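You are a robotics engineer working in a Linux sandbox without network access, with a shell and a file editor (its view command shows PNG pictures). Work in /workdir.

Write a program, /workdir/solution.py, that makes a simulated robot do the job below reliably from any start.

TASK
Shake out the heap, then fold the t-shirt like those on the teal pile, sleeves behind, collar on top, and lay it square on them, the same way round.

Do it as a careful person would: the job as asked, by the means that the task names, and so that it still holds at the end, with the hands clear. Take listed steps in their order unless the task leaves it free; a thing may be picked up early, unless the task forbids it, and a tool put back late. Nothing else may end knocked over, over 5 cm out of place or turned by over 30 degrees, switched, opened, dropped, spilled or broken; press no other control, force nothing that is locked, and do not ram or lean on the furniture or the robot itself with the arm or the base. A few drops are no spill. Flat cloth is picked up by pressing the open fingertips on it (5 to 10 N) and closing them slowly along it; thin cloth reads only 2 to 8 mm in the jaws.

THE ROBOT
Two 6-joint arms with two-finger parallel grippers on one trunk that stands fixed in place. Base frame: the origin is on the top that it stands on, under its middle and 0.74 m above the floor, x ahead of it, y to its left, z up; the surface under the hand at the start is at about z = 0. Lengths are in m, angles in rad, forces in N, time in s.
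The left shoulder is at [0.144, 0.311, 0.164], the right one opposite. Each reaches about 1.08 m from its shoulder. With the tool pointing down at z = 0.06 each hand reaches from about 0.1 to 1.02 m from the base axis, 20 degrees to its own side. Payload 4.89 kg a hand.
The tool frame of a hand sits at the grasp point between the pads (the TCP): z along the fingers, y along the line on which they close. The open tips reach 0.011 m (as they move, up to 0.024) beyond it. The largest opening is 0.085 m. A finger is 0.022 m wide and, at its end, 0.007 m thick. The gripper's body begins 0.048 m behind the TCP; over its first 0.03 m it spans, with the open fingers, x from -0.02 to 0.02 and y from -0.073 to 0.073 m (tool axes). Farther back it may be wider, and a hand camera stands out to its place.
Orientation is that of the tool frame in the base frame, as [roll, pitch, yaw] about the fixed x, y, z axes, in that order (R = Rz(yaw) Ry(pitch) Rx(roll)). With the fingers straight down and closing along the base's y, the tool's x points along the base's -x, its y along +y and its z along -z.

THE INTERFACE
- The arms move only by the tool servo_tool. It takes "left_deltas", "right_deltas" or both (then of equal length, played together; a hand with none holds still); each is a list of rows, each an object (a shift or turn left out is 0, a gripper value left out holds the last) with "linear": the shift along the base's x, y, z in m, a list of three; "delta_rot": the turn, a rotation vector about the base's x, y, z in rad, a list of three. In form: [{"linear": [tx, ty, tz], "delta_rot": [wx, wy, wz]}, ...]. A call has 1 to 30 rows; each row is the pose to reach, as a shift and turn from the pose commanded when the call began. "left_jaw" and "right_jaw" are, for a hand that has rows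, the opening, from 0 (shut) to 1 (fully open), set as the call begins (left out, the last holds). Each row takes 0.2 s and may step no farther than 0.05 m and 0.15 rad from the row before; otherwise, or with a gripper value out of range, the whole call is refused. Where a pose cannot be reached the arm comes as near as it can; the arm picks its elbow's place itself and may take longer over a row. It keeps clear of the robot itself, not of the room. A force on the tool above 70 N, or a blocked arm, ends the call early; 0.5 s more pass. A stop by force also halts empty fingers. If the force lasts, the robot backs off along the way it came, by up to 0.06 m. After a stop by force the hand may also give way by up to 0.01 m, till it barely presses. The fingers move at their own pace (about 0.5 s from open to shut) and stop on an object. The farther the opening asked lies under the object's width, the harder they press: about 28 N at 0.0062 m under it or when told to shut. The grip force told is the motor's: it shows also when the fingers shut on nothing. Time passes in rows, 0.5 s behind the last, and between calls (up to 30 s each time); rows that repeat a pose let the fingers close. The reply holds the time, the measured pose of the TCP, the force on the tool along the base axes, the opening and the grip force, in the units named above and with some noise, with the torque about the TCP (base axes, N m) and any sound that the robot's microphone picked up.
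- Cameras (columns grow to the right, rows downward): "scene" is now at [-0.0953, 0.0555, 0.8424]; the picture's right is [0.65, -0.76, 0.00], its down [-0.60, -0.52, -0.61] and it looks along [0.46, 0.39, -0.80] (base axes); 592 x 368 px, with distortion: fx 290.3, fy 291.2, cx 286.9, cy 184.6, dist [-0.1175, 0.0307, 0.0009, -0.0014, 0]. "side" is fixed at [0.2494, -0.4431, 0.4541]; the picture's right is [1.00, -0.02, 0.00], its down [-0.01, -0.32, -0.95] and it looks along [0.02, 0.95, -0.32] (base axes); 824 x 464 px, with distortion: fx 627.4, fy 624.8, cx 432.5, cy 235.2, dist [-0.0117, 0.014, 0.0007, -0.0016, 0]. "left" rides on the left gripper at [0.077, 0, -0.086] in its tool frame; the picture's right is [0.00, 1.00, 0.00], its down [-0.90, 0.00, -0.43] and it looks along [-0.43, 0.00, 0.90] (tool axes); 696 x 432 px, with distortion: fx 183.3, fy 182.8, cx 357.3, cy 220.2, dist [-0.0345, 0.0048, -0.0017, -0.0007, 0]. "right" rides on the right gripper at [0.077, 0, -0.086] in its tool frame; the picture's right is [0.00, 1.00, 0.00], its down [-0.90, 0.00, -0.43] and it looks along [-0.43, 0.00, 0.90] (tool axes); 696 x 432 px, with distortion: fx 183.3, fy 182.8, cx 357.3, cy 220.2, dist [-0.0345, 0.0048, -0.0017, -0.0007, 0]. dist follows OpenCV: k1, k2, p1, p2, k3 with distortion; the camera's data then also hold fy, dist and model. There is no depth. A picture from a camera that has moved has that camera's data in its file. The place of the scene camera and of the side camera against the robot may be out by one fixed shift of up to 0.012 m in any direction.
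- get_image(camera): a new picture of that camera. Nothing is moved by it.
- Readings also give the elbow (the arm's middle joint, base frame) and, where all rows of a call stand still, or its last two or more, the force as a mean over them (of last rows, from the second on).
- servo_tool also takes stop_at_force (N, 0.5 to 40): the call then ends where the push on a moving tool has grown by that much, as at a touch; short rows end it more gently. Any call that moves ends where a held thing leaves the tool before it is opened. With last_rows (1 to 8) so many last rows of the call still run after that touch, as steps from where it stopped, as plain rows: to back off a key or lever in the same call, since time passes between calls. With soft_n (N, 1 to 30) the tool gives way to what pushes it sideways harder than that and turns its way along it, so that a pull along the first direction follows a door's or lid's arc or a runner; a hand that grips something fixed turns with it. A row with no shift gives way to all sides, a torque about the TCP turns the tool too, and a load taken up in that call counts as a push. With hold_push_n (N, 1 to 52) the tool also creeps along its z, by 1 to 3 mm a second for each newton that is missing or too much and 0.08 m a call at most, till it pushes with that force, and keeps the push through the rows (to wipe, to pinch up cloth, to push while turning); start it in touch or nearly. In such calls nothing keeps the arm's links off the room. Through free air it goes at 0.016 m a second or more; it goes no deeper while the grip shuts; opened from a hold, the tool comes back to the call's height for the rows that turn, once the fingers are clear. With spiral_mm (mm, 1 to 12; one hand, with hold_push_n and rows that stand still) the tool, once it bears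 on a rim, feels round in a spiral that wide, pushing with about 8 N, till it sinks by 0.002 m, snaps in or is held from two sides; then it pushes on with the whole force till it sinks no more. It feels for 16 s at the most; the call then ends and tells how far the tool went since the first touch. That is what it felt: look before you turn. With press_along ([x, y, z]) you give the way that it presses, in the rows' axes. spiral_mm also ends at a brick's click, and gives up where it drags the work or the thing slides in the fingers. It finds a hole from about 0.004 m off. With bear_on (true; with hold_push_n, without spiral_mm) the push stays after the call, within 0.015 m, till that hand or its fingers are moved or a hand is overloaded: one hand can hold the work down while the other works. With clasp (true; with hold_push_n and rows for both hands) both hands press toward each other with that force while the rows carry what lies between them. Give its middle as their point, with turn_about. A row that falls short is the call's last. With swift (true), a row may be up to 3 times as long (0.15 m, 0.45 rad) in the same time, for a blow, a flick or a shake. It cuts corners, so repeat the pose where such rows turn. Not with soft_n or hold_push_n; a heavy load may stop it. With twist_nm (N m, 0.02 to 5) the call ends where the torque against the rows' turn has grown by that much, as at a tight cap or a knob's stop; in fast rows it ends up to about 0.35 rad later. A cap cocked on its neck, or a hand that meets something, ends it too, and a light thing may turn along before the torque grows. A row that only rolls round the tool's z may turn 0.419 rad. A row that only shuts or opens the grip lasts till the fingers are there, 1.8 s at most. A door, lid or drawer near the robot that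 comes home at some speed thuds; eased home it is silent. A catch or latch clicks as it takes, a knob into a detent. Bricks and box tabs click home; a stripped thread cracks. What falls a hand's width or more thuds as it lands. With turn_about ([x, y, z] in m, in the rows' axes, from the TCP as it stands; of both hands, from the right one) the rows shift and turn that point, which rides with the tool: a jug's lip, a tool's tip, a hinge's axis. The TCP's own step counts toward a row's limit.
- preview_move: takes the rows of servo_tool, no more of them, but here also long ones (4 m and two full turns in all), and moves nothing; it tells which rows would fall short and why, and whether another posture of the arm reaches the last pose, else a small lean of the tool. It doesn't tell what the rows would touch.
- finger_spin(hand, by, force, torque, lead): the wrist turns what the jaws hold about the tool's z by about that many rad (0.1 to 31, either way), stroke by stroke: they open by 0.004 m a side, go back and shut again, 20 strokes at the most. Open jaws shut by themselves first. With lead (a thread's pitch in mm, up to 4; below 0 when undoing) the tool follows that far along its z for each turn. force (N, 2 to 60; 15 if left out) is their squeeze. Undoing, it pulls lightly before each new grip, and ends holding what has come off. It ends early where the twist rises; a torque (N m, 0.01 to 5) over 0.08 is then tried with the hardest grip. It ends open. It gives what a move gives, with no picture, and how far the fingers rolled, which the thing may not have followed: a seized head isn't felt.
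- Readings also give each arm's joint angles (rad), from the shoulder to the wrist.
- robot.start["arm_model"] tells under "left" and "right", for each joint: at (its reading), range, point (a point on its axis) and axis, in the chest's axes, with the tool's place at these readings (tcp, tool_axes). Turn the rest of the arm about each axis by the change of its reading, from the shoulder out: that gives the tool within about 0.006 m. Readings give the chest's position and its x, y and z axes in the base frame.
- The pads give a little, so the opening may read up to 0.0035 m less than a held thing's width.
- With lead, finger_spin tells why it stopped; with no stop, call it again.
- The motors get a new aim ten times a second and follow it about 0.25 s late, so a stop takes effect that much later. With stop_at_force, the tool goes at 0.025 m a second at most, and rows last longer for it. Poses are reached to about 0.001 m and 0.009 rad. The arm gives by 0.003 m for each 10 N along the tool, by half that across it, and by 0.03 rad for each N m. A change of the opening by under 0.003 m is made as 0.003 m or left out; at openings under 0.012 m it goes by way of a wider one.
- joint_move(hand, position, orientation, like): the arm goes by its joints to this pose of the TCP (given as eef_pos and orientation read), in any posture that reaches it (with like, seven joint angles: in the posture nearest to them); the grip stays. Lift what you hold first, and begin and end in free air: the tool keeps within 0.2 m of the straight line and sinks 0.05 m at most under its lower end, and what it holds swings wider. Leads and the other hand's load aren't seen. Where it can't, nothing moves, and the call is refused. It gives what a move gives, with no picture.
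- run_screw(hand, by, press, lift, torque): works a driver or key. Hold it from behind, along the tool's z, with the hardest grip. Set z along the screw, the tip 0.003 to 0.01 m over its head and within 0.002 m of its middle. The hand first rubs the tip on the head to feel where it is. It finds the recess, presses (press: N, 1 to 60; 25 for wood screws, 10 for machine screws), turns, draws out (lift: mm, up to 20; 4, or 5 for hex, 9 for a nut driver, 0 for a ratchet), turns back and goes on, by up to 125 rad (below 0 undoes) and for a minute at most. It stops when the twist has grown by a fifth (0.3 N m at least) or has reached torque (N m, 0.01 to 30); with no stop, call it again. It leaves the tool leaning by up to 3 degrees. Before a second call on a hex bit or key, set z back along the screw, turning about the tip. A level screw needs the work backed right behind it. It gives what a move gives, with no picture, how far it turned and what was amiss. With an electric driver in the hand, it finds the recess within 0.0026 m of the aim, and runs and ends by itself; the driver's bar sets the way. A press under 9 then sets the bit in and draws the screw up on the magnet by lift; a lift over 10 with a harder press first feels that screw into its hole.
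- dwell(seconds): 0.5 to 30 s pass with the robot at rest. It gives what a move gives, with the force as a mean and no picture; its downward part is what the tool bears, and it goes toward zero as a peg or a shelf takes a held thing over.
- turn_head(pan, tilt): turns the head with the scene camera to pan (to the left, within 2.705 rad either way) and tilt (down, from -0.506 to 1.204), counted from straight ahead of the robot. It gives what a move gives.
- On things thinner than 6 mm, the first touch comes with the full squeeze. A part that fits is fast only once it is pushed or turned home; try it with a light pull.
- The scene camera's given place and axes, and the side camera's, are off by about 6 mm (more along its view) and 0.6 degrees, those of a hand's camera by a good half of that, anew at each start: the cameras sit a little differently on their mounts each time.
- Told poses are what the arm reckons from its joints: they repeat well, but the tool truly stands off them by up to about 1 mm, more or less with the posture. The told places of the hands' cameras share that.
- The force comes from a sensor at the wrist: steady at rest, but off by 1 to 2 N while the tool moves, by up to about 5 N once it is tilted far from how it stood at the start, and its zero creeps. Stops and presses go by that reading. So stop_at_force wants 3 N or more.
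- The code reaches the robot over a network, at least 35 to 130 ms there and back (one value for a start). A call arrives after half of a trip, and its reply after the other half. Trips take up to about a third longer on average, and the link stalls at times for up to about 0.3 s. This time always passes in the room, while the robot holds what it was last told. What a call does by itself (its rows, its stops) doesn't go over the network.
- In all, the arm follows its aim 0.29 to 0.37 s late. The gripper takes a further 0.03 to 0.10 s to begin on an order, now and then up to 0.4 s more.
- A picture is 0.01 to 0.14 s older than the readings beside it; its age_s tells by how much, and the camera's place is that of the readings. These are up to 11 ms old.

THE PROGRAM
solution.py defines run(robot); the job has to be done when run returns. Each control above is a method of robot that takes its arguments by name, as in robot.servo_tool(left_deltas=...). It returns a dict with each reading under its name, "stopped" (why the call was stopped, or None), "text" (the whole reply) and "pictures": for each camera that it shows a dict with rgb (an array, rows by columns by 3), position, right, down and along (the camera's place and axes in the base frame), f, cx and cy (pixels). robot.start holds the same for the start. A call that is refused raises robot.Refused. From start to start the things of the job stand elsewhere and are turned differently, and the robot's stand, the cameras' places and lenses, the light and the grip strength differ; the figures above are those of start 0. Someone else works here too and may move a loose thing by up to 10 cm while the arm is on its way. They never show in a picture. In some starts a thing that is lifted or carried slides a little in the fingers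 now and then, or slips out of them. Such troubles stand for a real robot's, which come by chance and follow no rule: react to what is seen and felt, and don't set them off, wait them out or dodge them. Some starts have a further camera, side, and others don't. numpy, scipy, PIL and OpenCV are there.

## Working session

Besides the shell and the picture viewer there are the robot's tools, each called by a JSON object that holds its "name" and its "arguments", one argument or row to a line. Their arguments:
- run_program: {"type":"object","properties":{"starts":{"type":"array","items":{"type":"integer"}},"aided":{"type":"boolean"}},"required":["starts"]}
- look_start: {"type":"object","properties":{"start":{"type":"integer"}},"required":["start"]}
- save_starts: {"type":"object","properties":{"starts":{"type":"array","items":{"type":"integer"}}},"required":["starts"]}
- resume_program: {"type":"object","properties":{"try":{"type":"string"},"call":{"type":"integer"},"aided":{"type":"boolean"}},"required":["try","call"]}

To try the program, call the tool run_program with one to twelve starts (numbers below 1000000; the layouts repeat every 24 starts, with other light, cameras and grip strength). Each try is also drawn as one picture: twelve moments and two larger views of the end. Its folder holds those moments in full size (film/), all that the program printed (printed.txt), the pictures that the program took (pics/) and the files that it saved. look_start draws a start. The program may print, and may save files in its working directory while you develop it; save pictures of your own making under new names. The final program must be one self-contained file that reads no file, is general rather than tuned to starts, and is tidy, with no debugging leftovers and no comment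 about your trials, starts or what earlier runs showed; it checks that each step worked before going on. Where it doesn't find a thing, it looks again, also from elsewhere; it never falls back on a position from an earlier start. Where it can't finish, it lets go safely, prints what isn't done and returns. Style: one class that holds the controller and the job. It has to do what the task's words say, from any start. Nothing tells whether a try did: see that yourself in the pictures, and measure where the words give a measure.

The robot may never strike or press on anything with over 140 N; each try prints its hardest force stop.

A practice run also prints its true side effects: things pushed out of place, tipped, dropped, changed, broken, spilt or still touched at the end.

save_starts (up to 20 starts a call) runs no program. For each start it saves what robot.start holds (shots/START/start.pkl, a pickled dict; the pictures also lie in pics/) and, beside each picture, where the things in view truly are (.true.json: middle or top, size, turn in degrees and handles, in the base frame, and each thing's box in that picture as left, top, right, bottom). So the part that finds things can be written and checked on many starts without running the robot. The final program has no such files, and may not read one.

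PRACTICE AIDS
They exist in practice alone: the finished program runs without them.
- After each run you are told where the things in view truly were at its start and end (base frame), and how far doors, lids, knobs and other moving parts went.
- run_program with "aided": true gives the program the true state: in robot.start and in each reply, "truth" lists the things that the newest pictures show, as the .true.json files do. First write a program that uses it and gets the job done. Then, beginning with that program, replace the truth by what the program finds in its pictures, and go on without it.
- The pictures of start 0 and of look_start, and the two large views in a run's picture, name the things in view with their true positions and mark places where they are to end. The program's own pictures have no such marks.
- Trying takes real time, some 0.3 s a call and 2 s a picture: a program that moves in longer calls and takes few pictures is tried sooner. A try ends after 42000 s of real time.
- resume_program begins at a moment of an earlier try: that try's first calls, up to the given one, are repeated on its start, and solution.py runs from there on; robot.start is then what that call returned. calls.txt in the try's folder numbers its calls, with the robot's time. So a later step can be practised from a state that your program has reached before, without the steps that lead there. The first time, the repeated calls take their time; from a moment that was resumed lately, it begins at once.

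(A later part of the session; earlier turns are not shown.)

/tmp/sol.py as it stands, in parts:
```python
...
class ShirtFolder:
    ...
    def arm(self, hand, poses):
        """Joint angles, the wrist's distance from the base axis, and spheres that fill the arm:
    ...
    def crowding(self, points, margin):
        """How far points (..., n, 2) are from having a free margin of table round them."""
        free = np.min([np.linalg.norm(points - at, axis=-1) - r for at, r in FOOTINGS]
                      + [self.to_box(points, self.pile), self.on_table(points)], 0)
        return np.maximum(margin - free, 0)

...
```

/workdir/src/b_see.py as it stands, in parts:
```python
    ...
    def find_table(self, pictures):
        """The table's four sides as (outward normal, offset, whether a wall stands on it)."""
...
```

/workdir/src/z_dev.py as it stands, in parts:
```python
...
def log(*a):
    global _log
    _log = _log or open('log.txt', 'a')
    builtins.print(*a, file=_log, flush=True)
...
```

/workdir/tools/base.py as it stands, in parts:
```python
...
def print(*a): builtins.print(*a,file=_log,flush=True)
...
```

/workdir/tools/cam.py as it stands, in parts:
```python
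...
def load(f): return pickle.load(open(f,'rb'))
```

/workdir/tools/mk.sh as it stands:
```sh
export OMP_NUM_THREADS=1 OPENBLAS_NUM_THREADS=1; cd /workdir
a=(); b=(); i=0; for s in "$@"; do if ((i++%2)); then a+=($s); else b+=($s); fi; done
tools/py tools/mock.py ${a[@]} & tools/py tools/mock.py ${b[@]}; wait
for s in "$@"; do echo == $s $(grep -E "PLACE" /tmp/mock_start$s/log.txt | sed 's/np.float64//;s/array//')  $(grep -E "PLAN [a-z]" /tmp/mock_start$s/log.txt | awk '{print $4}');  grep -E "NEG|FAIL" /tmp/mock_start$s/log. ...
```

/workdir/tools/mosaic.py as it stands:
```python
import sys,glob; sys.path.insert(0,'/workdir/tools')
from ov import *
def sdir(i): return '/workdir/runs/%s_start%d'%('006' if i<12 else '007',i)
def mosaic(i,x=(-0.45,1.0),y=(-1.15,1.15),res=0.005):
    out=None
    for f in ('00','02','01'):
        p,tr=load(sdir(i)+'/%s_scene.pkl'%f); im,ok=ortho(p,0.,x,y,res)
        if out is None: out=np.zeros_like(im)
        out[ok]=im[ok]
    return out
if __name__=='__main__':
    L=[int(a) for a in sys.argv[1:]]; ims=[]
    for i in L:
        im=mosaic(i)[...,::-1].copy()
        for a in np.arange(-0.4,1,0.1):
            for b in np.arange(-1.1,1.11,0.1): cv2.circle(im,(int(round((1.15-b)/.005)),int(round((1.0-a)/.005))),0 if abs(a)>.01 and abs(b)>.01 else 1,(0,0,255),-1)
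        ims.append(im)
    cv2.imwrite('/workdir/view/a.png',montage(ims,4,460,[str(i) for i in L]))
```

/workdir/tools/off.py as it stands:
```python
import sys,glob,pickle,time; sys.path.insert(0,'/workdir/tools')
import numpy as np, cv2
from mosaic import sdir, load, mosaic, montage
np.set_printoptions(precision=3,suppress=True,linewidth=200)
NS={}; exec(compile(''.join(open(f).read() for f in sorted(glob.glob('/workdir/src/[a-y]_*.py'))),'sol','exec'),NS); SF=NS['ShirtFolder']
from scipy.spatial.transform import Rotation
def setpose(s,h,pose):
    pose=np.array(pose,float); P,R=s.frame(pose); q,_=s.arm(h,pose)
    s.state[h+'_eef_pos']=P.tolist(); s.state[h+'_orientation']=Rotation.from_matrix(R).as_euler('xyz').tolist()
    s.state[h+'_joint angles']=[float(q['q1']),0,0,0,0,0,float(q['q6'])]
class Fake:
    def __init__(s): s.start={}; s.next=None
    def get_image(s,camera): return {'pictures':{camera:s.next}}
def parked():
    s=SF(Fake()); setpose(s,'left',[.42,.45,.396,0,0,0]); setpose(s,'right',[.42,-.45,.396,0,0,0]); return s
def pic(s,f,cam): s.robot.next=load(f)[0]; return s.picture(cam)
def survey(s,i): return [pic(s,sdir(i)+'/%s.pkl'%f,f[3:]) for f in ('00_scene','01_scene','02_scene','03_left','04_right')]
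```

```bash
cd /workdir && cat > tools/t1.py <<'E'
from off import *
import re
s=parked()
for d in sorted(glob.glob('/workdir/runs/03[89]_start*')):
    st=pickle.load(open(sorted(glob.glob(d+'/*.st'))[2],'rb')); best=[(-9,)]*4
    for l in open(d+'/log.txt'):
        m=re.findall(r'[LR] \[([^\]]*)\] \[([^\]]*)\]',l)
        if len(m)==2:
            for h,(p,f) in zip(('left','right'),m):
                sp=s.arm(h,np.array(p.split(),float))[1]
                for k,(nrm,off,wall) in enumerate(st['table']):
                    b=(sp[:,:2]@nrm+s.RADII-off); b[:2]=-9
                    best[k]=max(best[k],(round(float(b.max()),3),h[0],int(b.argmax()),l.split()[3],'z%.2f'%sp[b.argmax(),2]))
    print(d[-4:],int(d[-4:])%24,*['[%+.0f %+.0f %.2f %s] %s'%(*n,o,'W' if w else 'o',b) for (n,o,w),b in zip(st['table'],best) if b[0]>-0.05])
E
tools/py tools/t1.py; ls runs/039_start1120/pics | head -12; ls runs/039_start1120/film
```

```text
1081 1 [+1 -0 0.67 W] (-0.044, 'l', 25, '140.4', 'z0.21') [+0 +1 0.49 o] (0.115, 'l', 8, '168.4', 'z0.55') [-1 +0 0.15 o] (0.175, 'r', 6, '17.7', 'z0.45')
1082 2 [+1 +0 0.73 W] (-0.04, 'l', 25, '86.8', 'z0.29') [+0 +1 0.54 o] (0.044, 'l', 13, '8.5', 'z0.67') [-1 +0 0.10 o] (0.23, 'r', 6, '216.9', 'z0.47')
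1084 4 [+1 -0 0.73 W] (-0.035, 'l', 25, '152.0', 'z0.21') [+0 +1 0.83 o] (0.086, 'l', 24, '28.1', 'z0.29') [-1 +0 0.09 o] (0.226, 'l', 6, '268.1', 'z0.44') [-0 -1 0.69 W] (-0.049, 'r', 8, '108.9', 'z0.54')
1085 5 [+1 +1 0.44 o] (0.235, 'l', 25, '8.8', 'z0.52') [-1 -1 0.39 W] (-0.041, 'r', 8, '8.8', 'z0.56') [+1 -1 0.90 o] (-0.016, 'r', 21, '105.2', 'z0.26')
1087 7 [+1 -0 0.63 W] (-0.037, 'l', 13, '205.9', 'z0.28') [+0 +1 0.54 o] (0.075, 'l', 8, '171.8', 'z0.56') [-1 +0 0.19 o] (0.159, 'r', 6, '243.2', 'z0.42')
1089 9 [+1 -0 0.59 o] (0.091, 'r', 17, '92.5', 'z0.67') [-1 +0 0.23 W] (-0.022, 'r', 6, '193.6', 'z0.56') [-0 -1 0.55 o] (0.097, 'r', 13, '140.2', 'z0.41')
1091 11 [+1 -0 0.73 W] (-0.042, 'l', 22, '85.1', 'z0.14') [+0 +1 0.55 o] (0.033, 'l', 8, '142.7', 'z0.50') [-1 +0 0.10 o] (0.205, 'l', 6, '144.3', 'z0.50')
1092 12 [+1 +0 0.74 W] (-0.029, 'r', 25, '80.6', 'z0.17') [-0 +1 0.56 o] (0.029, 'l', 8, '77.0', 'z0.57') [-1 -0 0.09 o] (0.227, 'r', 6, '215.5', 'z0.48')
1093 13 [+1 +0 0.58 o] (0.073, 'r', 17, '78.4', 'z0.67') [-1 +0 0.23 W] (-0.027, 'r', 6, '199.8', 'z0.57') [-0 -1 0.53 o] (0.09, 'r', 8, '174.1', 'z0.56')
1094 14 [+0 +1 0.49 o] (0.128, 'l', 8, '160.8', 'z0.55') [-1 +0 0.15 o] (0.197, 'r', 6, '247.0', 'z0.45')
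1095 15 [+1 +1 0.43 o] (0.241, 'l', 25, '248.1', 'z0.52') [-1 -1 0.39 W] (-0.034, 'r', 6, '23.5', 'z0.59') [+1 -1 0.89 o] (-0.009, 'r', 25, '129.2', 'z0.29')
1102 22 [+1 +0 0.59 o] (0.087, 'l', 13, '207.1', 'z0.42') [-1 -0 0.23 W] (-0.023, 'r', 6, '215.7', 'z0.56') [+0 -1 0.49 o] (0.117, 'r', 8, '191.9', 'z0.56')
1104 0 [+1 +0 0.68 W] (-0.018, 'r', 25, '261.0', 'z0.17') [+0 +1 0.48 o] (0.149, 'l', 8, '115.9', 'z0.53') [-1 +0 0.14 o] (0.216, 'r', 6, '601.4', 'z0.44')
1107 3 [+1 -0 0.61 o] (0.061, 'r', 25, '96.2', 'z0.40') [-1 +0 0.22 W] (-0.041, 'l', 6, '20.2', 'z0.58') [-0 -1 0.56 o] (0.128, 'r', 13, '97.9', 'z0.57')
1110 6 [+1 -0 0.68 W] (-0.016, 'r', 25, '243.9', 'z0.17') [+0 +1 0.49 o] (0.167, 'l', 8, '199.8', 'z0.53') [-1 +0 0.13 o] (0.169, 'r', 6, '15.1', 'z0.49')
1112 8 [+1 -0 0.67 W] (-0.014, 'l', 27, '243.5', 'z0.46') [+0 +1 0.48 o] (0.184, 'l', 8, '330.2', 'z0.52') [-1 +0 0.14 o] (0.153, 'r', 6, '14.9', 'z0.50')
1113 9 [+1 +0 0.61 o] (0.097, 'r', 23, '270.6', 'z0.52') [-1 -0 0.22 W] (-0.023, 'r', 8, '409.6', 'z0.52') [+0 -1 0.55 o] (0.167, 'r', 17, '186.7', 'z0.37')
1114 10 [+1 -0 0.73 W] (-0.042, 'r', 25, '123.8', 'z0.22') [+0 +1 0.54 o] (0.084, 'l', 8, '87.0', 'z0.55') [-1 +0 0.09 o] (0.212, 'r', 8, '239.0', 'z0.44')
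1117 13 [+1 +0 0.60 o] (0.079, 'r', 17, '93.6', 'z0.67') [-1 +0 0.22 W] (-0.023, 'r', 6, '211.7', 'z0.57') [-0 -1 0.53 o] (0.069, 'r', 8, '211.7', 'z0.57')
1120 16 [+1 -0 0.58 o] (0.102, 'l', 24, '528.8', 'z0.46') [-1 +0 0.24 W] (-0.021, 'r', 6, '221.8', 'z0.55') [-0 -1 0.54 o] (0.151, 'r', 8, '500.9', 'z0.53')
1121 17 [+1 -0 0.73 W] (-0.035, 'r', 25, '96.4', 'z0.17') [+0 +1 0.54 o] (0.14, 'l', 8, '403.8', 'z0.52') [-1 +0 0.09 o] (0.211, 'r', 6, '14.7', 'z0.50')
1122 18 [+1 +0 0.69 W] (-0.018, 'l', 26, '408.7', 'z0.05') [+0 +1 0.49 o] (0.171, 'l', 8, '548.8', 'z0.53') [-1 +0 0.14 o] (0.226, 'r', 6, '258.0', 'z0.43')
1125 21 [+1 +0 0.60 o] (0.069, 'r', 17, '81.8', 'z0.67') [-1 -0 0.23 W] (-0.024, 'r', 6, '211.1', 'z0.57') [+0 -1 0.49 o] (0.158, 'r', 8, '326.6', 'z0.55')
1127 23 [+1 -0 0.59 o] (0.1, 'r', 21, '153.4', 'z0.58') [-1 +0 0.23 W] (-0.016, 'r', 6, '222.4', 'z0.55') [-0 -1 0.55 o] (0.201, 'r', 6, '289.1', 'z0.51')
000_left.json
000_left.png
000_right.json
000_right.png
000_scene.json
000_scene.png
000_side.json
000_side.png
003_scene.json
003_scene.png
005_scene.json
005_scene.png
00_0s.png
01_26s.png
02_76s.png
03_111s.png
04_158s.png
05_192s.png
06_247s.png
07_285s.png
08_324s.png
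09_431s.png
10_501s.png
11_537s.png
```

View /workdir/runs/039_start1120/film.png

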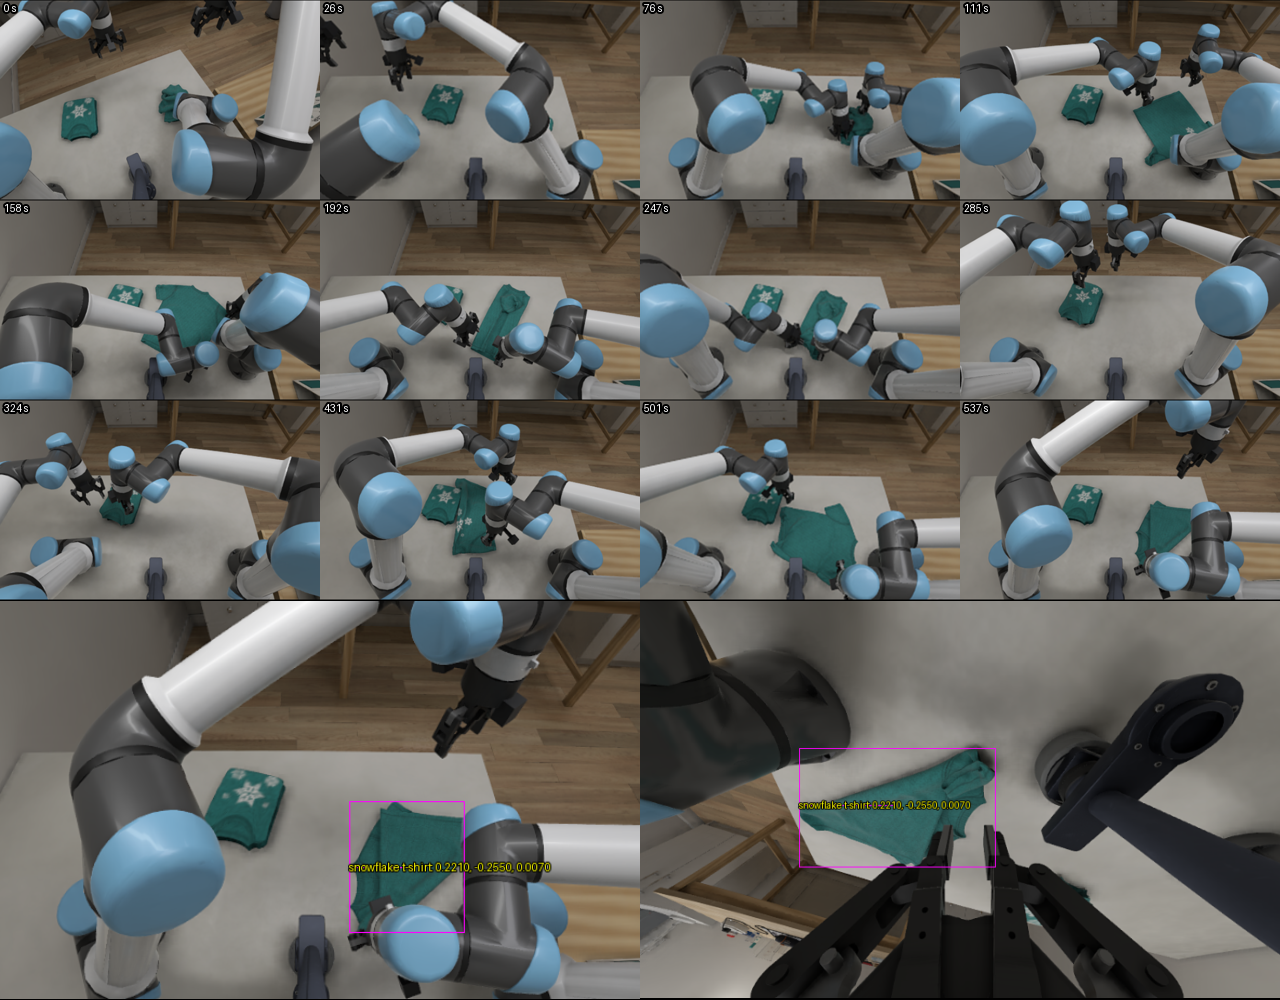

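```bash
cd /workdir && grep -v TRUTH runs/039_start1120/log.txt | awk '/STEP halve 186/{p=1} /STEP square_up/{p=0} p' | cut -c1-215; cat tools/mock.py
```

```text
STEP halve 186.9 ()
    servo_tool 6 t 188.9 real 2 L [ 0.2   -0.001  0.17  -3.648  0.     0.   ] [-0.1, -0.3, 0.3] 0.026 R [ 0.359 -0.08   0.335  0.499  0.175 -0.302] [-0.8, -0.7, -0.8] 0.0852 
BOX halve [ 0.297 -0.14 ] 2.658 [0.442 0.17 ]
SIZE halve [0.442 0.179]
PLAN halve cost 2.0 apart 0.011
PLAN   left slack 0.034 [ 0.148  0.006  0.002 -2.054  0.121  0.36 ] [ 0.451 -0.153  0.03  -2.054  0.39  -0.005] spin 0 leans 0.38 0.39
PLAN   right slack 0.013 [ 0.093 -0.1   -0.001  1.087 -0.111 -0.083] [ 0.396 -0.259  0.03   1.087  0.39  -0.405] spin 0 leans 0.14 0.56
    servo_tool 10 t 192.1 real 3 L [ 0.148  0.007  0.13  -2.053  0.125  0.36 ] [0.4, -0.5, 0.3] 0.06 R [ 0.093 -0.1    0.127  1.083 -0.121 -0.084] [0.6, -0.1, -0.9] 0.0592 
    servo_tool 4 t 193.7 real 8 L [ 0.148  0.007  0.002 -2.057  0.121  0.357] [0.5, -0.9, 1.4] 0.06 R [ 0.092 -0.1   -0.     1.089 -0.105 -0.083] [0.5, 0.3, 0.6] 0.0592 
    servo_tool 1 t 199.4 real 86 L [ 0.149  0.006  0.004 -2.057  0.118  0.359] [0.9, 0.0, 6.7] 0.0432 R [ 0.093 -0.1    0.001  1.089 -0.105 -0.083] [1.0, 0.7, 6.2] 0.0428 
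    servo_tool 1 t 200.9 real 24 L [ 0.149  0.006  0.006 -2.059  0.116  0.368] [0.8, -1.7, 8.0] 0.026 R [ 0.094 -0.1    0.003  1.089 -0.108 -0.079] [2.2, -0.6, 9.8] 0.0264 
    servo_tool 1 t 202.2 real 21 L [ 0.149  0.006  0.007 -2.057  0.119  0.361] [1.1, -1.8, 6.5] 0.0136 R [ 0.094 -0.099  0.004  1.087 -0.104 -0.08 ] [2.8, 0.3, 7.8] 0.0145 
    servo_tool 1 t 207.9 real 128 L [ 0.149  0.006  0.007 -2.059  0.114  0.368] [1.1, -2.4, 9.4] 0.0056 R [ 0.094 -0.099  0.004  1.085 -0.106 -0.083] [3.3, 0.1, 7.8] 0.0048 
PINCH halve [0.0056, 0.0048]
INJECT [0, 5, ('left',)]
    servo_tool 7 t 210.2 real 49 L [ 0.241 -0.042  0.127 -2.051  0.12   0.353] [0.6, -0.5, -0.2] 0.0053 R [ 0.185 -0.15   0.127  1.092  0.317 -0.055] [-0.8, -0.4, -1.2] 0.0044 
    servo_tool 4 t 211.9 real 26 L [ 0.24  -0.042  0.127 -2.052  0.122  0.352] [0.7, -0.3, -0.2] 0.0304 R [ 0.185 -0.15   0.127  1.09   0.315 -0.057] [-0.3, -0.5, -1.4] 0.0044 
FAIL halve 211.9 injected
STEP let_go 211.9 ()
    servo_tool 8 t 214.2 real 38 L [ 0.149  0.006  0.018 -2.051  0.115  0.363] [-0.2, -0.7, 1.2] 0.0304 R [ 0.093 -0.099  0.015  1.093 -0.106 -0.085] [1.1, -0.5, -0.5] 0.0044 
    servo_tool 5 t 216.3 real 30 L [ 0.149  0.006  0.103 -2.05   0.122  0.364] [0.9, -0.6, 0.7] 0.0423 R [ 0.093 -0.099  0.1    1.092 -0.105 -0.087] [0.3, 0.5, -1.4] 0.0423 
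DONE let_go 216.3 
STEP halve 216.3 ()
    servo_tool 6 t 218.7 real 4 L [ 0.149  0.006  0.102 -2.05   0.124  0.363] [0.2, -0.9, 0.5] 0.0423 R [ 0.119 -0.095  0.131  1.152 -0.044 -0.072] [0.3, 0.1, -0.9] 0.0852 stopped in row 3 (right hand): the arm was 
    servo_tool 3 t 219.9 real 2 L [ 0.149  0.006  0.102 -2.05   0.124  0.363] [0.7, -1.0, 0.2] 0.0423 R [ 0.119 -0.094  0.132  1.158 -0.039 -0.072] [1.4, 0.2, -0.6] 0.0852 stopped in row 2 (right hand): the arm was 
    servo_tool 11 t 220.9 real 1 L [ 0.15   0.007  0.104 -2.038  0.121  0.36 ] [0.9, -0.6, 0.6] 0.0423 R [ 0.12  -0.095  0.132  1.157 -0.038 -0.068] [0.7, -1.0, -0.8] 0.0852 stopped in row 2 (right hand): the arm wa
    servo_tool 3 t 221.8 real 1 L [ 0.15   0.007  0.104 -2.038  0.124  0.36 ] [1.0, -1.0, 0.9] 0.0423 R [ 0.121 -0.095  0.135  1.17  -0.028 -0.067] [0.6, 0.0, -1.2] 0.0852 stopped in row 2 (right hand): the arm was 
    servo_tool 9 t 224.6 real 3 L [ 0.42   0.449  0.4    0.002 -0.     0.002] [0.0, 0.1, 0.2] 0.0423 R [ 0.42  -0.45   0.4   -0.     0.002  0.002] [0.9, -0.2, -0.4] 0.0852 
    servo_tool 9 t 228.0 real 3 L [ 0.148  0.007  0.103 -2.047  0.118  0.367] [0.5, -0.6, 0.2] 0.0423 R [ 0.279 -0.073  0.334  1.5    0.349  0.002] [-0.5, -0.7, -0.5] 0.0852 
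BOX halve [ 0.279 -0.136] 2.771 [0.437 0.16 ]
SIZE halve [0.437 0.193]
PLAN halve cost 2.7 apart 0.016
PLAN   left slack 0.016 [ 0.164 -0.032  0.005 -1.941  0.17   0.604] [ 0.376 -0.114  0.03  -1.941  0.41   0.261] spin 0 leans 0.63 0.49
PLAN   right slack 0.017 [ 0.124 -0.135 -0.001  1.2   -0.011  0.138] [ 0.336 -0.217  0.03   1.2    0.41  -0.359] spin 0 leans 0.14 0.55
    servo_tool 3 t 230.7 real 3 L [ 0.165 -0.032  0.132 -1.941  0.174  0.603] [0.9, -1.4, 1.1] 0.0592 R [ 0.124 -0.134  0.127  1.2   -0.01   0.134] [0.8, 0.7, -0.4] 0.06 
    servo_tool 4 t 233.0 real 21 L [ 0.164 -0.032  0.005 -1.945  0.166  0.609] [1.7, -1.0, 1.5] 0.0592 R [ 0.124 -0.134  0.001  1.202 -0.009  0.135] [-0.3, -0.7, 7.3] 0.0588 
    servo_tool 1 t 234.3 real 26 L [ 0.164 -0.031  0.007 -1.947  0.167  0.609] [1.2, 0.0, 6.8] 0.0423 R [ 0.124 -0.133  0.003  1.203 -0.011  0.135] [-0.5, -0.2, 10.4] 0.0396 
    servo_tool 1 t 235.4 real 22 L [ 0.165 -0.032  0.008 -1.948  0.161  0.609] [2.1, 0.4, 9.9] 0.0284 R [ 0.125 -0.133  0.004  1.203 -0.011  0.137] [-0.4, 0.6, 9.0] 0.0264 
    servo_tool 1 t 241.1 real 134 L [ 0.165 -0.032  0.009 -1.947  0.165  0.611] [1.8, -0.5, 7.1] 0.0148 R [ 0.125 -0.133  0.005  1.202 -0.013  0.134] [0.4, -0.6, 9.5] 0.0139 
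    servo_tool 1 t 246.8 real 108 L [ 0.165 -0.032  0.009 -1.945  0.165  0.611] [2.7, -2.6, 9.8] 0.0027 R [ 0.125 -0.133  0.005  1.202 -0.015  0.131] [1.3, 0.0, 8.3] 0.0077 
PINCH halve [0.0027, 0.0077]
    servo_tool 13 t 251.1 real 74 L [ 0.374 -0.114  0.027 -1.94   0.408  0.254] [1.5, -0.7, 0.7] 0.0024 R [ 0.335 -0.218  0.027  1.205  0.41  -0.353] [-1.4, 0.4, 0.2] 0.0068 
    servo_tool 5 t 253.8 real 33 L [ 0.391 -0.104  0.147 -1.94   0.408  0.254] [1.4, -0.1, 0.0] 0.0257 R [ 0.351 -0.232  0.147  1.204  0.416 -0.354] [-1.1, -0.3, -1.2] 0.026 
DONE halve 253.8 
STEP stack 253.8 ()
    servo_tool 3 t 255.2 real 1 L [ 0.383  0.105  0.251 -1.503  0.003  0.009] [-0.1, 0.1, 0.8] 0.0852 R [ 0.351 -0.231  0.147  1.204  0.416 -0.354] [-1.4, -0.3, -1.1] 0.026 
    servo_tool 3 t 257.7 real 2 L [ 0.383  0.105  0.251 -1.505  0.005  0.   ] [-0.4, 0.0, 0.1] 0.0852 R [ 0.394 -0.102  0.269  0.995 -0.001  0.001] [0.2, 0.1, -0.3] 0.0848 
BOX stack [ 0.348 -0.168] 2.581 [0.235 0.18 ]
SIZE stack [0.236 0.189]
PLAN stack cost 2.4 apart 0.023
PLAN   left slack 0.022 [ 0.311 -0.068  0.006 -2.131  0.139  0.503] [ 0.452  0.23   0.076 -1.838 -0.003  0.181] spin 17 leans 0.52 0.18
PLAN   right slack 0.021 [ 0.242 -0.178  0.002  1.01  -0.061  0.186] [ 0.417  0.105  0.076  1.304 -0.145 -0.16 ] spin 17 leans 0.20 0.22
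    servo_tool 3 t 262.6 real 3 L [ 0.311 -0.068  0.134 -2.131  0.139  0.504] [0.2, -1.1, 1.1] 0.0592 R [ 0.241 -0.178  0.13   1.013 -0.059  0.188] [0.8, 0.5, -1.2] 0.06 
    servo_tool 4 t 264.3 real 10 L [ 0.312 -0.068  0.006 -2.131  0.14   0.506] [0.5, -1.1, 2.5] 0.0592 R [ 0.242 -0.179  0.003  1.011 -0.062  0.186] [0.8, 0.3, 1.0] 0.06 
    servo_tool 1 t 265.6 real 24 L [ 0.312 -0.067  0.008 -2.131  0.14   0.504] [1.4, 1.5, 7.1] 0.0396 R [ 0.242 -0.178  0.004  1.011 -0.066  0.186] [0.0, 0.8, 3.9] 0.0432 
    servo_tool 1 t 266.9 real 32 L [ 0.312 -0.068  0.008 -2.124  0.135  0.504] [1.6, 0.8, 7.6] 0.0275 R [ 0.244 -0.179  0.005  1.011 -0.077  0.191] [3.7, -1.3, 8.5] 0.0272 
    servo_tool 1 t 268.8 real 53 L [ 0.313 -0.068  0.009 -2.126  0.13   0.509] [1.4, -1.1, 8.2] 0.0145 R [ 0.243 -0.178  0.007  1.011 -0.069  0.188] [1.1, 2.0, 7.0] 0.0148 
    servo_tool 1 t 270.4 real 52 L [ 0.313 -0.068  0.009 -2.134  0.131  0.51 ] [1.4, -1.4, 8.9] 0.0088 R [ 0.243 -0.178  0.007  1.011 -0.066  0.188] [3.0, 0.1, 9.1] 0.0071 
PINCH stack [0.0088, 0.0071]
    servo_tool 23 t 276.1 real 128 L [ 0.235  0.29   0.314 -1.83   0.539  0.039] [1.0, -1.2, 0.7] 0.008 R [ 0.201  0.163  0.313  1.302 -0.139 -0.161] [0.6, 0.2, -1.3] 0.0065 
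    dwell 0 t 277.2 real 22 L [ 0.235  0.289  0.314 -1.832  0.54   0.038] [1.6, -1.1, 0.3] 0.008 R [ 0.201  0.163  0.313  1.302 -0.14  -0.163] [0.3, 0.2, -1.4] 0.0065 
    servo_tool 13 t 280.8 real 104 L [ 0.452  0.23   0.076 -1.834  0.002  0.182] [-1.5, -0.8, 2.2] 0.008 R [ 0.418  0.105  0.077  1.31  -0.143 -0.163] [-0.2, 1.3, -0.8] 0.0065 
    servo_tool 5 t 283.3 real 38 L [ 0.452  0.238  0.201 -1.834  0.001  0.181] [-0.2, -0.3, 0.1] 0.0299 R [ 0.412  0.099  0.201  1.31  -0.145 -0.163] [0.3, 0.3, -1.9] 0.0292 
DONE stack 283.3 [array([0.378, 0.182]), np.float64(2.899337933038792), array([0.219, 0.178]), np.float64(0.03638248032317414)]
"""kinematic mock: no cloth physics; the shirt's outline is scripted by stage"""
from off import *
import os
src=''.join(open(f).read() for f in sorted(glob.glob('/workdir/src/*.py'))); G={}; exec(compile(src,'solution','exec'),G); open('/tmp/sol.py','w').write(src)
L=pickle.load(open('/workdir/tools/layouts.pkl','rb'))
class Mock:
    class Refused(Exception): pass
    def __init__(m,i):
        m.i=i; m.start=pickle.load(open('/workdir/shots/%d/start.pkl'%i,'rb')); m.s=s=SF(m); s.state=dict(m.start); s.table=L[i]['table']; s.pile=L[i]['pile']; m.worst={}; m.n=0; m.rel=[]; rg=np.random.default_rng(i); m.err={h:rg.normal(size=6)*[.0035,.0035,.005,.006,.006,.006] for h in ('left','right')}; G['log']('TRUE',{k:1000*v for k,v in m.err.items()},L[i]['pile']['centre'],L[i]['pile']['heading'])
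        c=L[i]['cuffs']; a=s.angle(c[1]-c[0]); m.poly=c.mean(0)+np.array([(-.125,.012),(-.08,-.05),(-.04,-.09),(.04,-.09),(.085,-.04),(.126,0),(.085,.04),(.04,.09),(-.04,.09),(-.07,.05)])@s.axes(a); m.print=None
    def reply(m): return dict(m.s.state,stopped=None)
    def turn_head(m,pan,tilt): m.s.state['head pan, tilt']=[pan,tilt]; m.s.state['t']+=1.3; return m.reply()
    def dwell(m,seconds): m.s.state['t']+=seconds; return m.reply()
    def servo_tool(m,**k):
        s=m.s; P={}; n=0
        for h in ('left','right'):
            rows=k.get(h+'_deltas')
            if rows is None: continue
            assert 0<len(rows)<=30 and n in(0,len(rows)); n=len(rows)
            p0,R0=s.frame(s.pose(h)); pl,Rl=p0,R0; P[h]=[]; f=3 if k.get('swift') else 1
            for r in rows:
                p=p0+r.get('linear',[0,0,0]); R=Rotation.from_rotvec(r.get('delta_rot',[0,0,0])).as_matrix()@R0
                assert np.linalg.norm(p-pl)<=0.05*f and Rotation.from_matrix(R@Rl.T).magnitude()<=0.15*f,(p-pl,Rotation.from_matrix(R@Rl.T).magnitude())
                pl,Rl=p,R; s.state[h+'_eef_pos']=p.tolist(); s.state[h+'_orientation']=Rotation.from_matrix(R).as_euler('xyz').tolist(); q=s.pose(h); setpose(s,h,q); P[h].append(q)
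            if h+'_jaw' in k:
                was=s.state[h+'_grip_width']; s.state[h+'_grip_width']=max(0.085*k[h+'_jaw'],0.004)
                if was<0.005 and k[h+'_jaw']>0: m.rel.append(P[h][0][:2])
                if k[h+'_jaw']==0: m.got=np.array([s.pose(x)[:2] for x in ('left','right')])
        sp={}
        for h in ('left','right'):
            sl,sp[h]=s.slack(h,np.array(P.get(h,[s.pose(h)]*n))); key=(m.job.step,'free' if k.get('swift') else 'work'); m.worst[key]=min(m.worst.get(key,1),sl.min())
            if sl.min()<-0.008: G['log']('NEG',h,np.round(sl,3),P.get(h,[0]*n)[sl.argmin()])
        ap=s.apart(sp['left'],sp['right']); m.worst[key]=min(m.worst[key],ap.min())
        if ap.min()<-0.008: G['log']('NEG apart',np.round(ap,3))
        if m.job.paths: m.job.lastpaths=m.job.paths
        span=np.linalg.norm((s.pose('left')-s.pose('right'))[:2]); pull=3*(span>(0.39 if m.n==0 else 0.125 if m.n==6 else 0.235))*s.unit(s.angle(s.pose('left')-s.pose('right')))
        s.state['left_ft_force']=np.r_[-pull,0].round(1).tolist(); s.state['right_ft_force']=np.r_[pull,0].round(1).tolist()
        if m.rel: m.released(np.array(m.rel)); m.rel=[]
        s.state['t']=round(s.state['t']+0.2*n+0.6+(0.6 if 'hold_push_n' in k else 0),1); return m.reply()
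    def released(m,p):
        s=m.s; m.n+=1; c=p.mean(0); a=s.angle(p[0]-p[-1])-np.pi/2; sym=lambda h:np.vstack([h,np.array(h)[::-1]*[1,-1]])
        if m.n==1: a=m.job.shirt[1]+np.pi
        if m.n==1: m.poly=c+sym([(-.31,.157),(-.07,.157),(-.05,.22),(.015,.25)])@s.axes(a); m.print=c-0.05*s.unit(a)
        if m.n==2: a=a+np.pi*(np.cos(a-m.job.place[1])<0); m.c,m.a=c-0.17*s.unit(a),a; m.half=np.array([(0.22,0.157),(-0.04,0.157),(-0.03,0.215),(-0.11,0.26),(-0.21,0.058),(-0.22,0.05),(-0.212,0)]); m.poly=m.c+sym(m.half)@s.axes(a); m.print=None
        strip=np.array([(.22,.08),(-.2,.08),(-.21,.058),(-.22,.05),(-.212,0)])
        if m.n==3:
            sg=np.sign((m.got.mean(0)-m.c)@s.axes(m.a)[1]); m.poly=m.c+np.vstack([strip,m.half[::-1]*[1,-1]])*[1,sg]@s.axes(m.a)
        if m.n==4: m.poly=m.c+sym(strip)@s.axes(m.a)
        if m.n==5:
            sg=np.sign((c-m.c)@s.unit(m.a)); m.poly=m.c+sym([(.245,0),(.25,.05),(.225,.085),(.025,.085)])@s.axes(m.a)*sg; m.print=m.c+0.1*s.unit(m.a)*sg
        if m.n==6: m.poly=None
        if m.n>=7:
            P=m.job.lastpaths; a=s.angle((P['left'][-3]+P['right'][-3]-P['left'][-7]-P['right'][-7])[:2]); m.poly=c+sym([(-.4,.11),(-.1,.12),(-.05,.15),(.025,.08)])@s.axes(a); m.print=None
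    def get_image(m,camera):
        s=m.s
        if camera in('scene','side'):
            k=int(round(s.state['head pan, tilt'][0]/0.9))+1; return {'pictures':{camera:load(sdir(m.i)+'/%02d_scene.pkl'%k)[0]}}
        l=s.lens(camera); P,R=s.frame(s.pose(camera)); p=dict(l,position=P+R@l['position'],**{k:R@l[k] for k in('right','down','along')})
        im=np.full(l['rgb'].shape,150,'u1'); told=p; p=s.remount(p,m.err[camera])
        def draw(poly,z,col):
            poly=np.vstack([np.linspace(a,b,12) for a,b in zip(poly,np.roll(poly,-1,0))]); u,v,ok=s.project(p,np.c_[poly,np.full(len(poly),z)])
            if ok.sum()>2: cv2.fillPoly(im,[np.round(np.c_[u,v][ok]*16).astype('i4')],col,cv2.LINE_AA,4)
        star=np.array([(0.045 if k%2 else 0.025)*s.unit(k*np.pi/6) for k in range(12)])
        if m.poly is not None: draw(m.poly,0.004,(45,110,100))
        if m.poly is not None and m.print is not None: draw(m.print+star,0.004,(160,160,160))
        q=s.pile; draw(q['centre']+q['size']/2*np.array([(1,1),(1,-1),(-1,-1),(-1,1)])@s.axes(q['heading']),0.038,(45,110,100)); [draw(q['centre']+(o+k*star)@s.axes(q['heading']),0.038,(160,160,160)) for o,k in (((-.03,0),1),((-.085,.05),.5),((-.085,-.05),.5),((-.01,.06),.25),((-.01,-.06),.25))]
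        told['rgb']=im; return {'pictures':{camera:told}}
if __name__=='__main__':
    for i in map(int,sys.argv[1:]):
        d='/tmp/mock_start%d'%i; os.system('rm -rf %s; mkdir %s'%(d,d)); os.chdir(d); G['_log']=None; G['variant'](i); G['LIMIT'].clear(); t=time.time()
        m=Mock(i); m.job=G['Dev'](m); m.job.extra=False; m.job.do_job()
        print(i,'t',m.s.state['t'],'cpu %.0f'%(time.time()-t),'released',m.n,{k:round(float(v),3) for k,v in m.worst.items() if v<-0.002},flush=True)
```

```bash
cd /workdir && grep -l "arm was" runs/0[23]*/log.txt | tail -20; grep -h "arm was" runs/039_start1120/log.txt | head -1 | cut -c170-; cat > tools/t1.py <<'E'
from off import *
import os,re
from collections import defaultdict
s=parked(); R=defaultdict(list)
for d in sorted(glob.glob('/workdir/runs/02[4-7]_start*')+glob.glob('/workdir/runs/03[489]_start*')):
    n=int(d.split('start')[1])%24
    if n not in (3,9,13,16,21,22,23,5,15): continue
    fs=sorted(glob.glob(d+'/0[012]_survey_scene.pkl'))
    if len(fs)!=3: continue
    ps=[load(f)[0] for f in fs]; T=s.find_table(ps); k=np.argmin([t[0]@[1,0.1] for t in T]); best=-9
    for l in open(d+'/log.txt'):
        m=re.findall(r'[LR] \[([^\]]*)\] \[([^\]]*)\]',l)
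        if len(m)==2 and float(l.split()[3])>12:
            for h,(p,f) in zip(('left','right'),m): best=max(best,(s.arm(h,np.array(p.split(),float))[1][:,:2]@T[k][0]+s.RADII)[2:].max())
    R[n].append('%.3f/%.3f(%.3f)'%(T[k][1],T[k-2][1],best))
for n in sorted(R): print(n,*R[n])
E
tools/py tools/t1.py
```

```text
runs/024_start17/log.txt
runs/039_start1120/log.txt
52 stopped in row 3 (right hand): the arm was blocked (upper arm on something outside); the commanded pose is now the measured one
3 0.230/0.590(0.195) 0.230/0.590(0.203) 0.235/0.580(0.214) 0.220/0.595(0.189) 0.215/0.605(0.174)
5 0.365/0.495(0.350) 0.380/0.440(0.349) 0.385/0.440(0.344)
9 0.230/0.580(0.194) 0.230/0.580(0.203) 0.220/0.595(0.192) 0.235/0.585(0.212) 0.225/0.590(0.203) 0.220/0.605(0.197)
13 0.220/0.590(0.189) 0.220/0.585(0.193) 0.225/0.580(0.198) 0.215/0.595(0.192)
15 0.375/0.450(0.361) 0.380/0.440(0.344) 0.380/0.435(0.342) 0.390/0.435(0.356)
16 0.220/0.585(0.192) 0.225/0.590(0.195) 0.240/0.575(0.219)
21 0.225/0.595(0.201) 0.220/0.595(0.203) 0.225/0.600(0.201)
22 0.220/0.610(0.194) 0.225/0.605(0.191) 0.230/0.590(0.207)
23 0.225/0.600(0.215) 0.225/0.585(0.209)
```

```bash
cd /workdir && cat > tools/t1.py <<'E'
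from off import *
L=pickle.load(open('/workdir/tools/layouts.pkl','rb')); s=parked()
for i in range(24):
    s.table=L[i]['table']; s.pile=L[i]['pile']; print(i,0.3-s.crowding(np.array(L[i]['cuffs']),0.3),[('%.3f'%o) for n,o,w in s.table if w])
E
tools/py tools/t1.py; time bash tools/mk.sh $(seq 0 23) > /tmp/mock_before.txt 2>&1; grep "==" /tmp/mock_before.txt; for i in $(seq 0 23); do echo $i $(grep STAGE /tmp/mock_start$i/log.txt | head -1); done > /tmp/stage_before.txt
```

```text
0 [0.288 0.094] ['0.680', '1.020']
1 [0.288 0.092] ['0.690', '1.035']
2 [0.264 0.16 ] ['0.975', '0.730']
3 [0.237 0.146] ['1.005', '0.230']
4 [0.278 0.179] ['0.720', '0.670']
5 [0.245 0.2  ] ['0.615', '0.390']
6 [0.292 0.088] ['0.680', '1.000']
7 [0.223 0.097] ['0.620', '1.000']
8 [0.265 0.067] ['0.670', '1.015']
9 [0.13  0.134] ['0.995', '0.230']
10 [0.289 0.148] ['0.740', '0.995']
11 [0.3   0.119] ['0.730', '0.965']
12 [0.254 0.164] ['0.735', '1.015']
13 [0.203 0.133] ['0.965', '0.220']
14 [0.284 0.102] ['0.675', '1.000']
15 [0.223 0.177] ['0.650', '0.380']
16 [0.152 0.165] ['0.960', '0.220']
17 [0.242 0.148] ['0.985', '0.740']
18 [0.234 0.144] ['0.680', '1.035']
19 [0.295 0.115] ['0.665', '1.020']
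20 [0.3   0.151] ['0.725', '0.965']
21 [0.105 0.125] ['1.000', '0.225']
22 [0.111 0.13 ] ['1.000', '0.220']
23 [0.198 0.124] ['0.980', '0.225']
Still running in the background as job /tmp/bash_jobs.1000/2b5fc2557ac3 (pid 8912).
```

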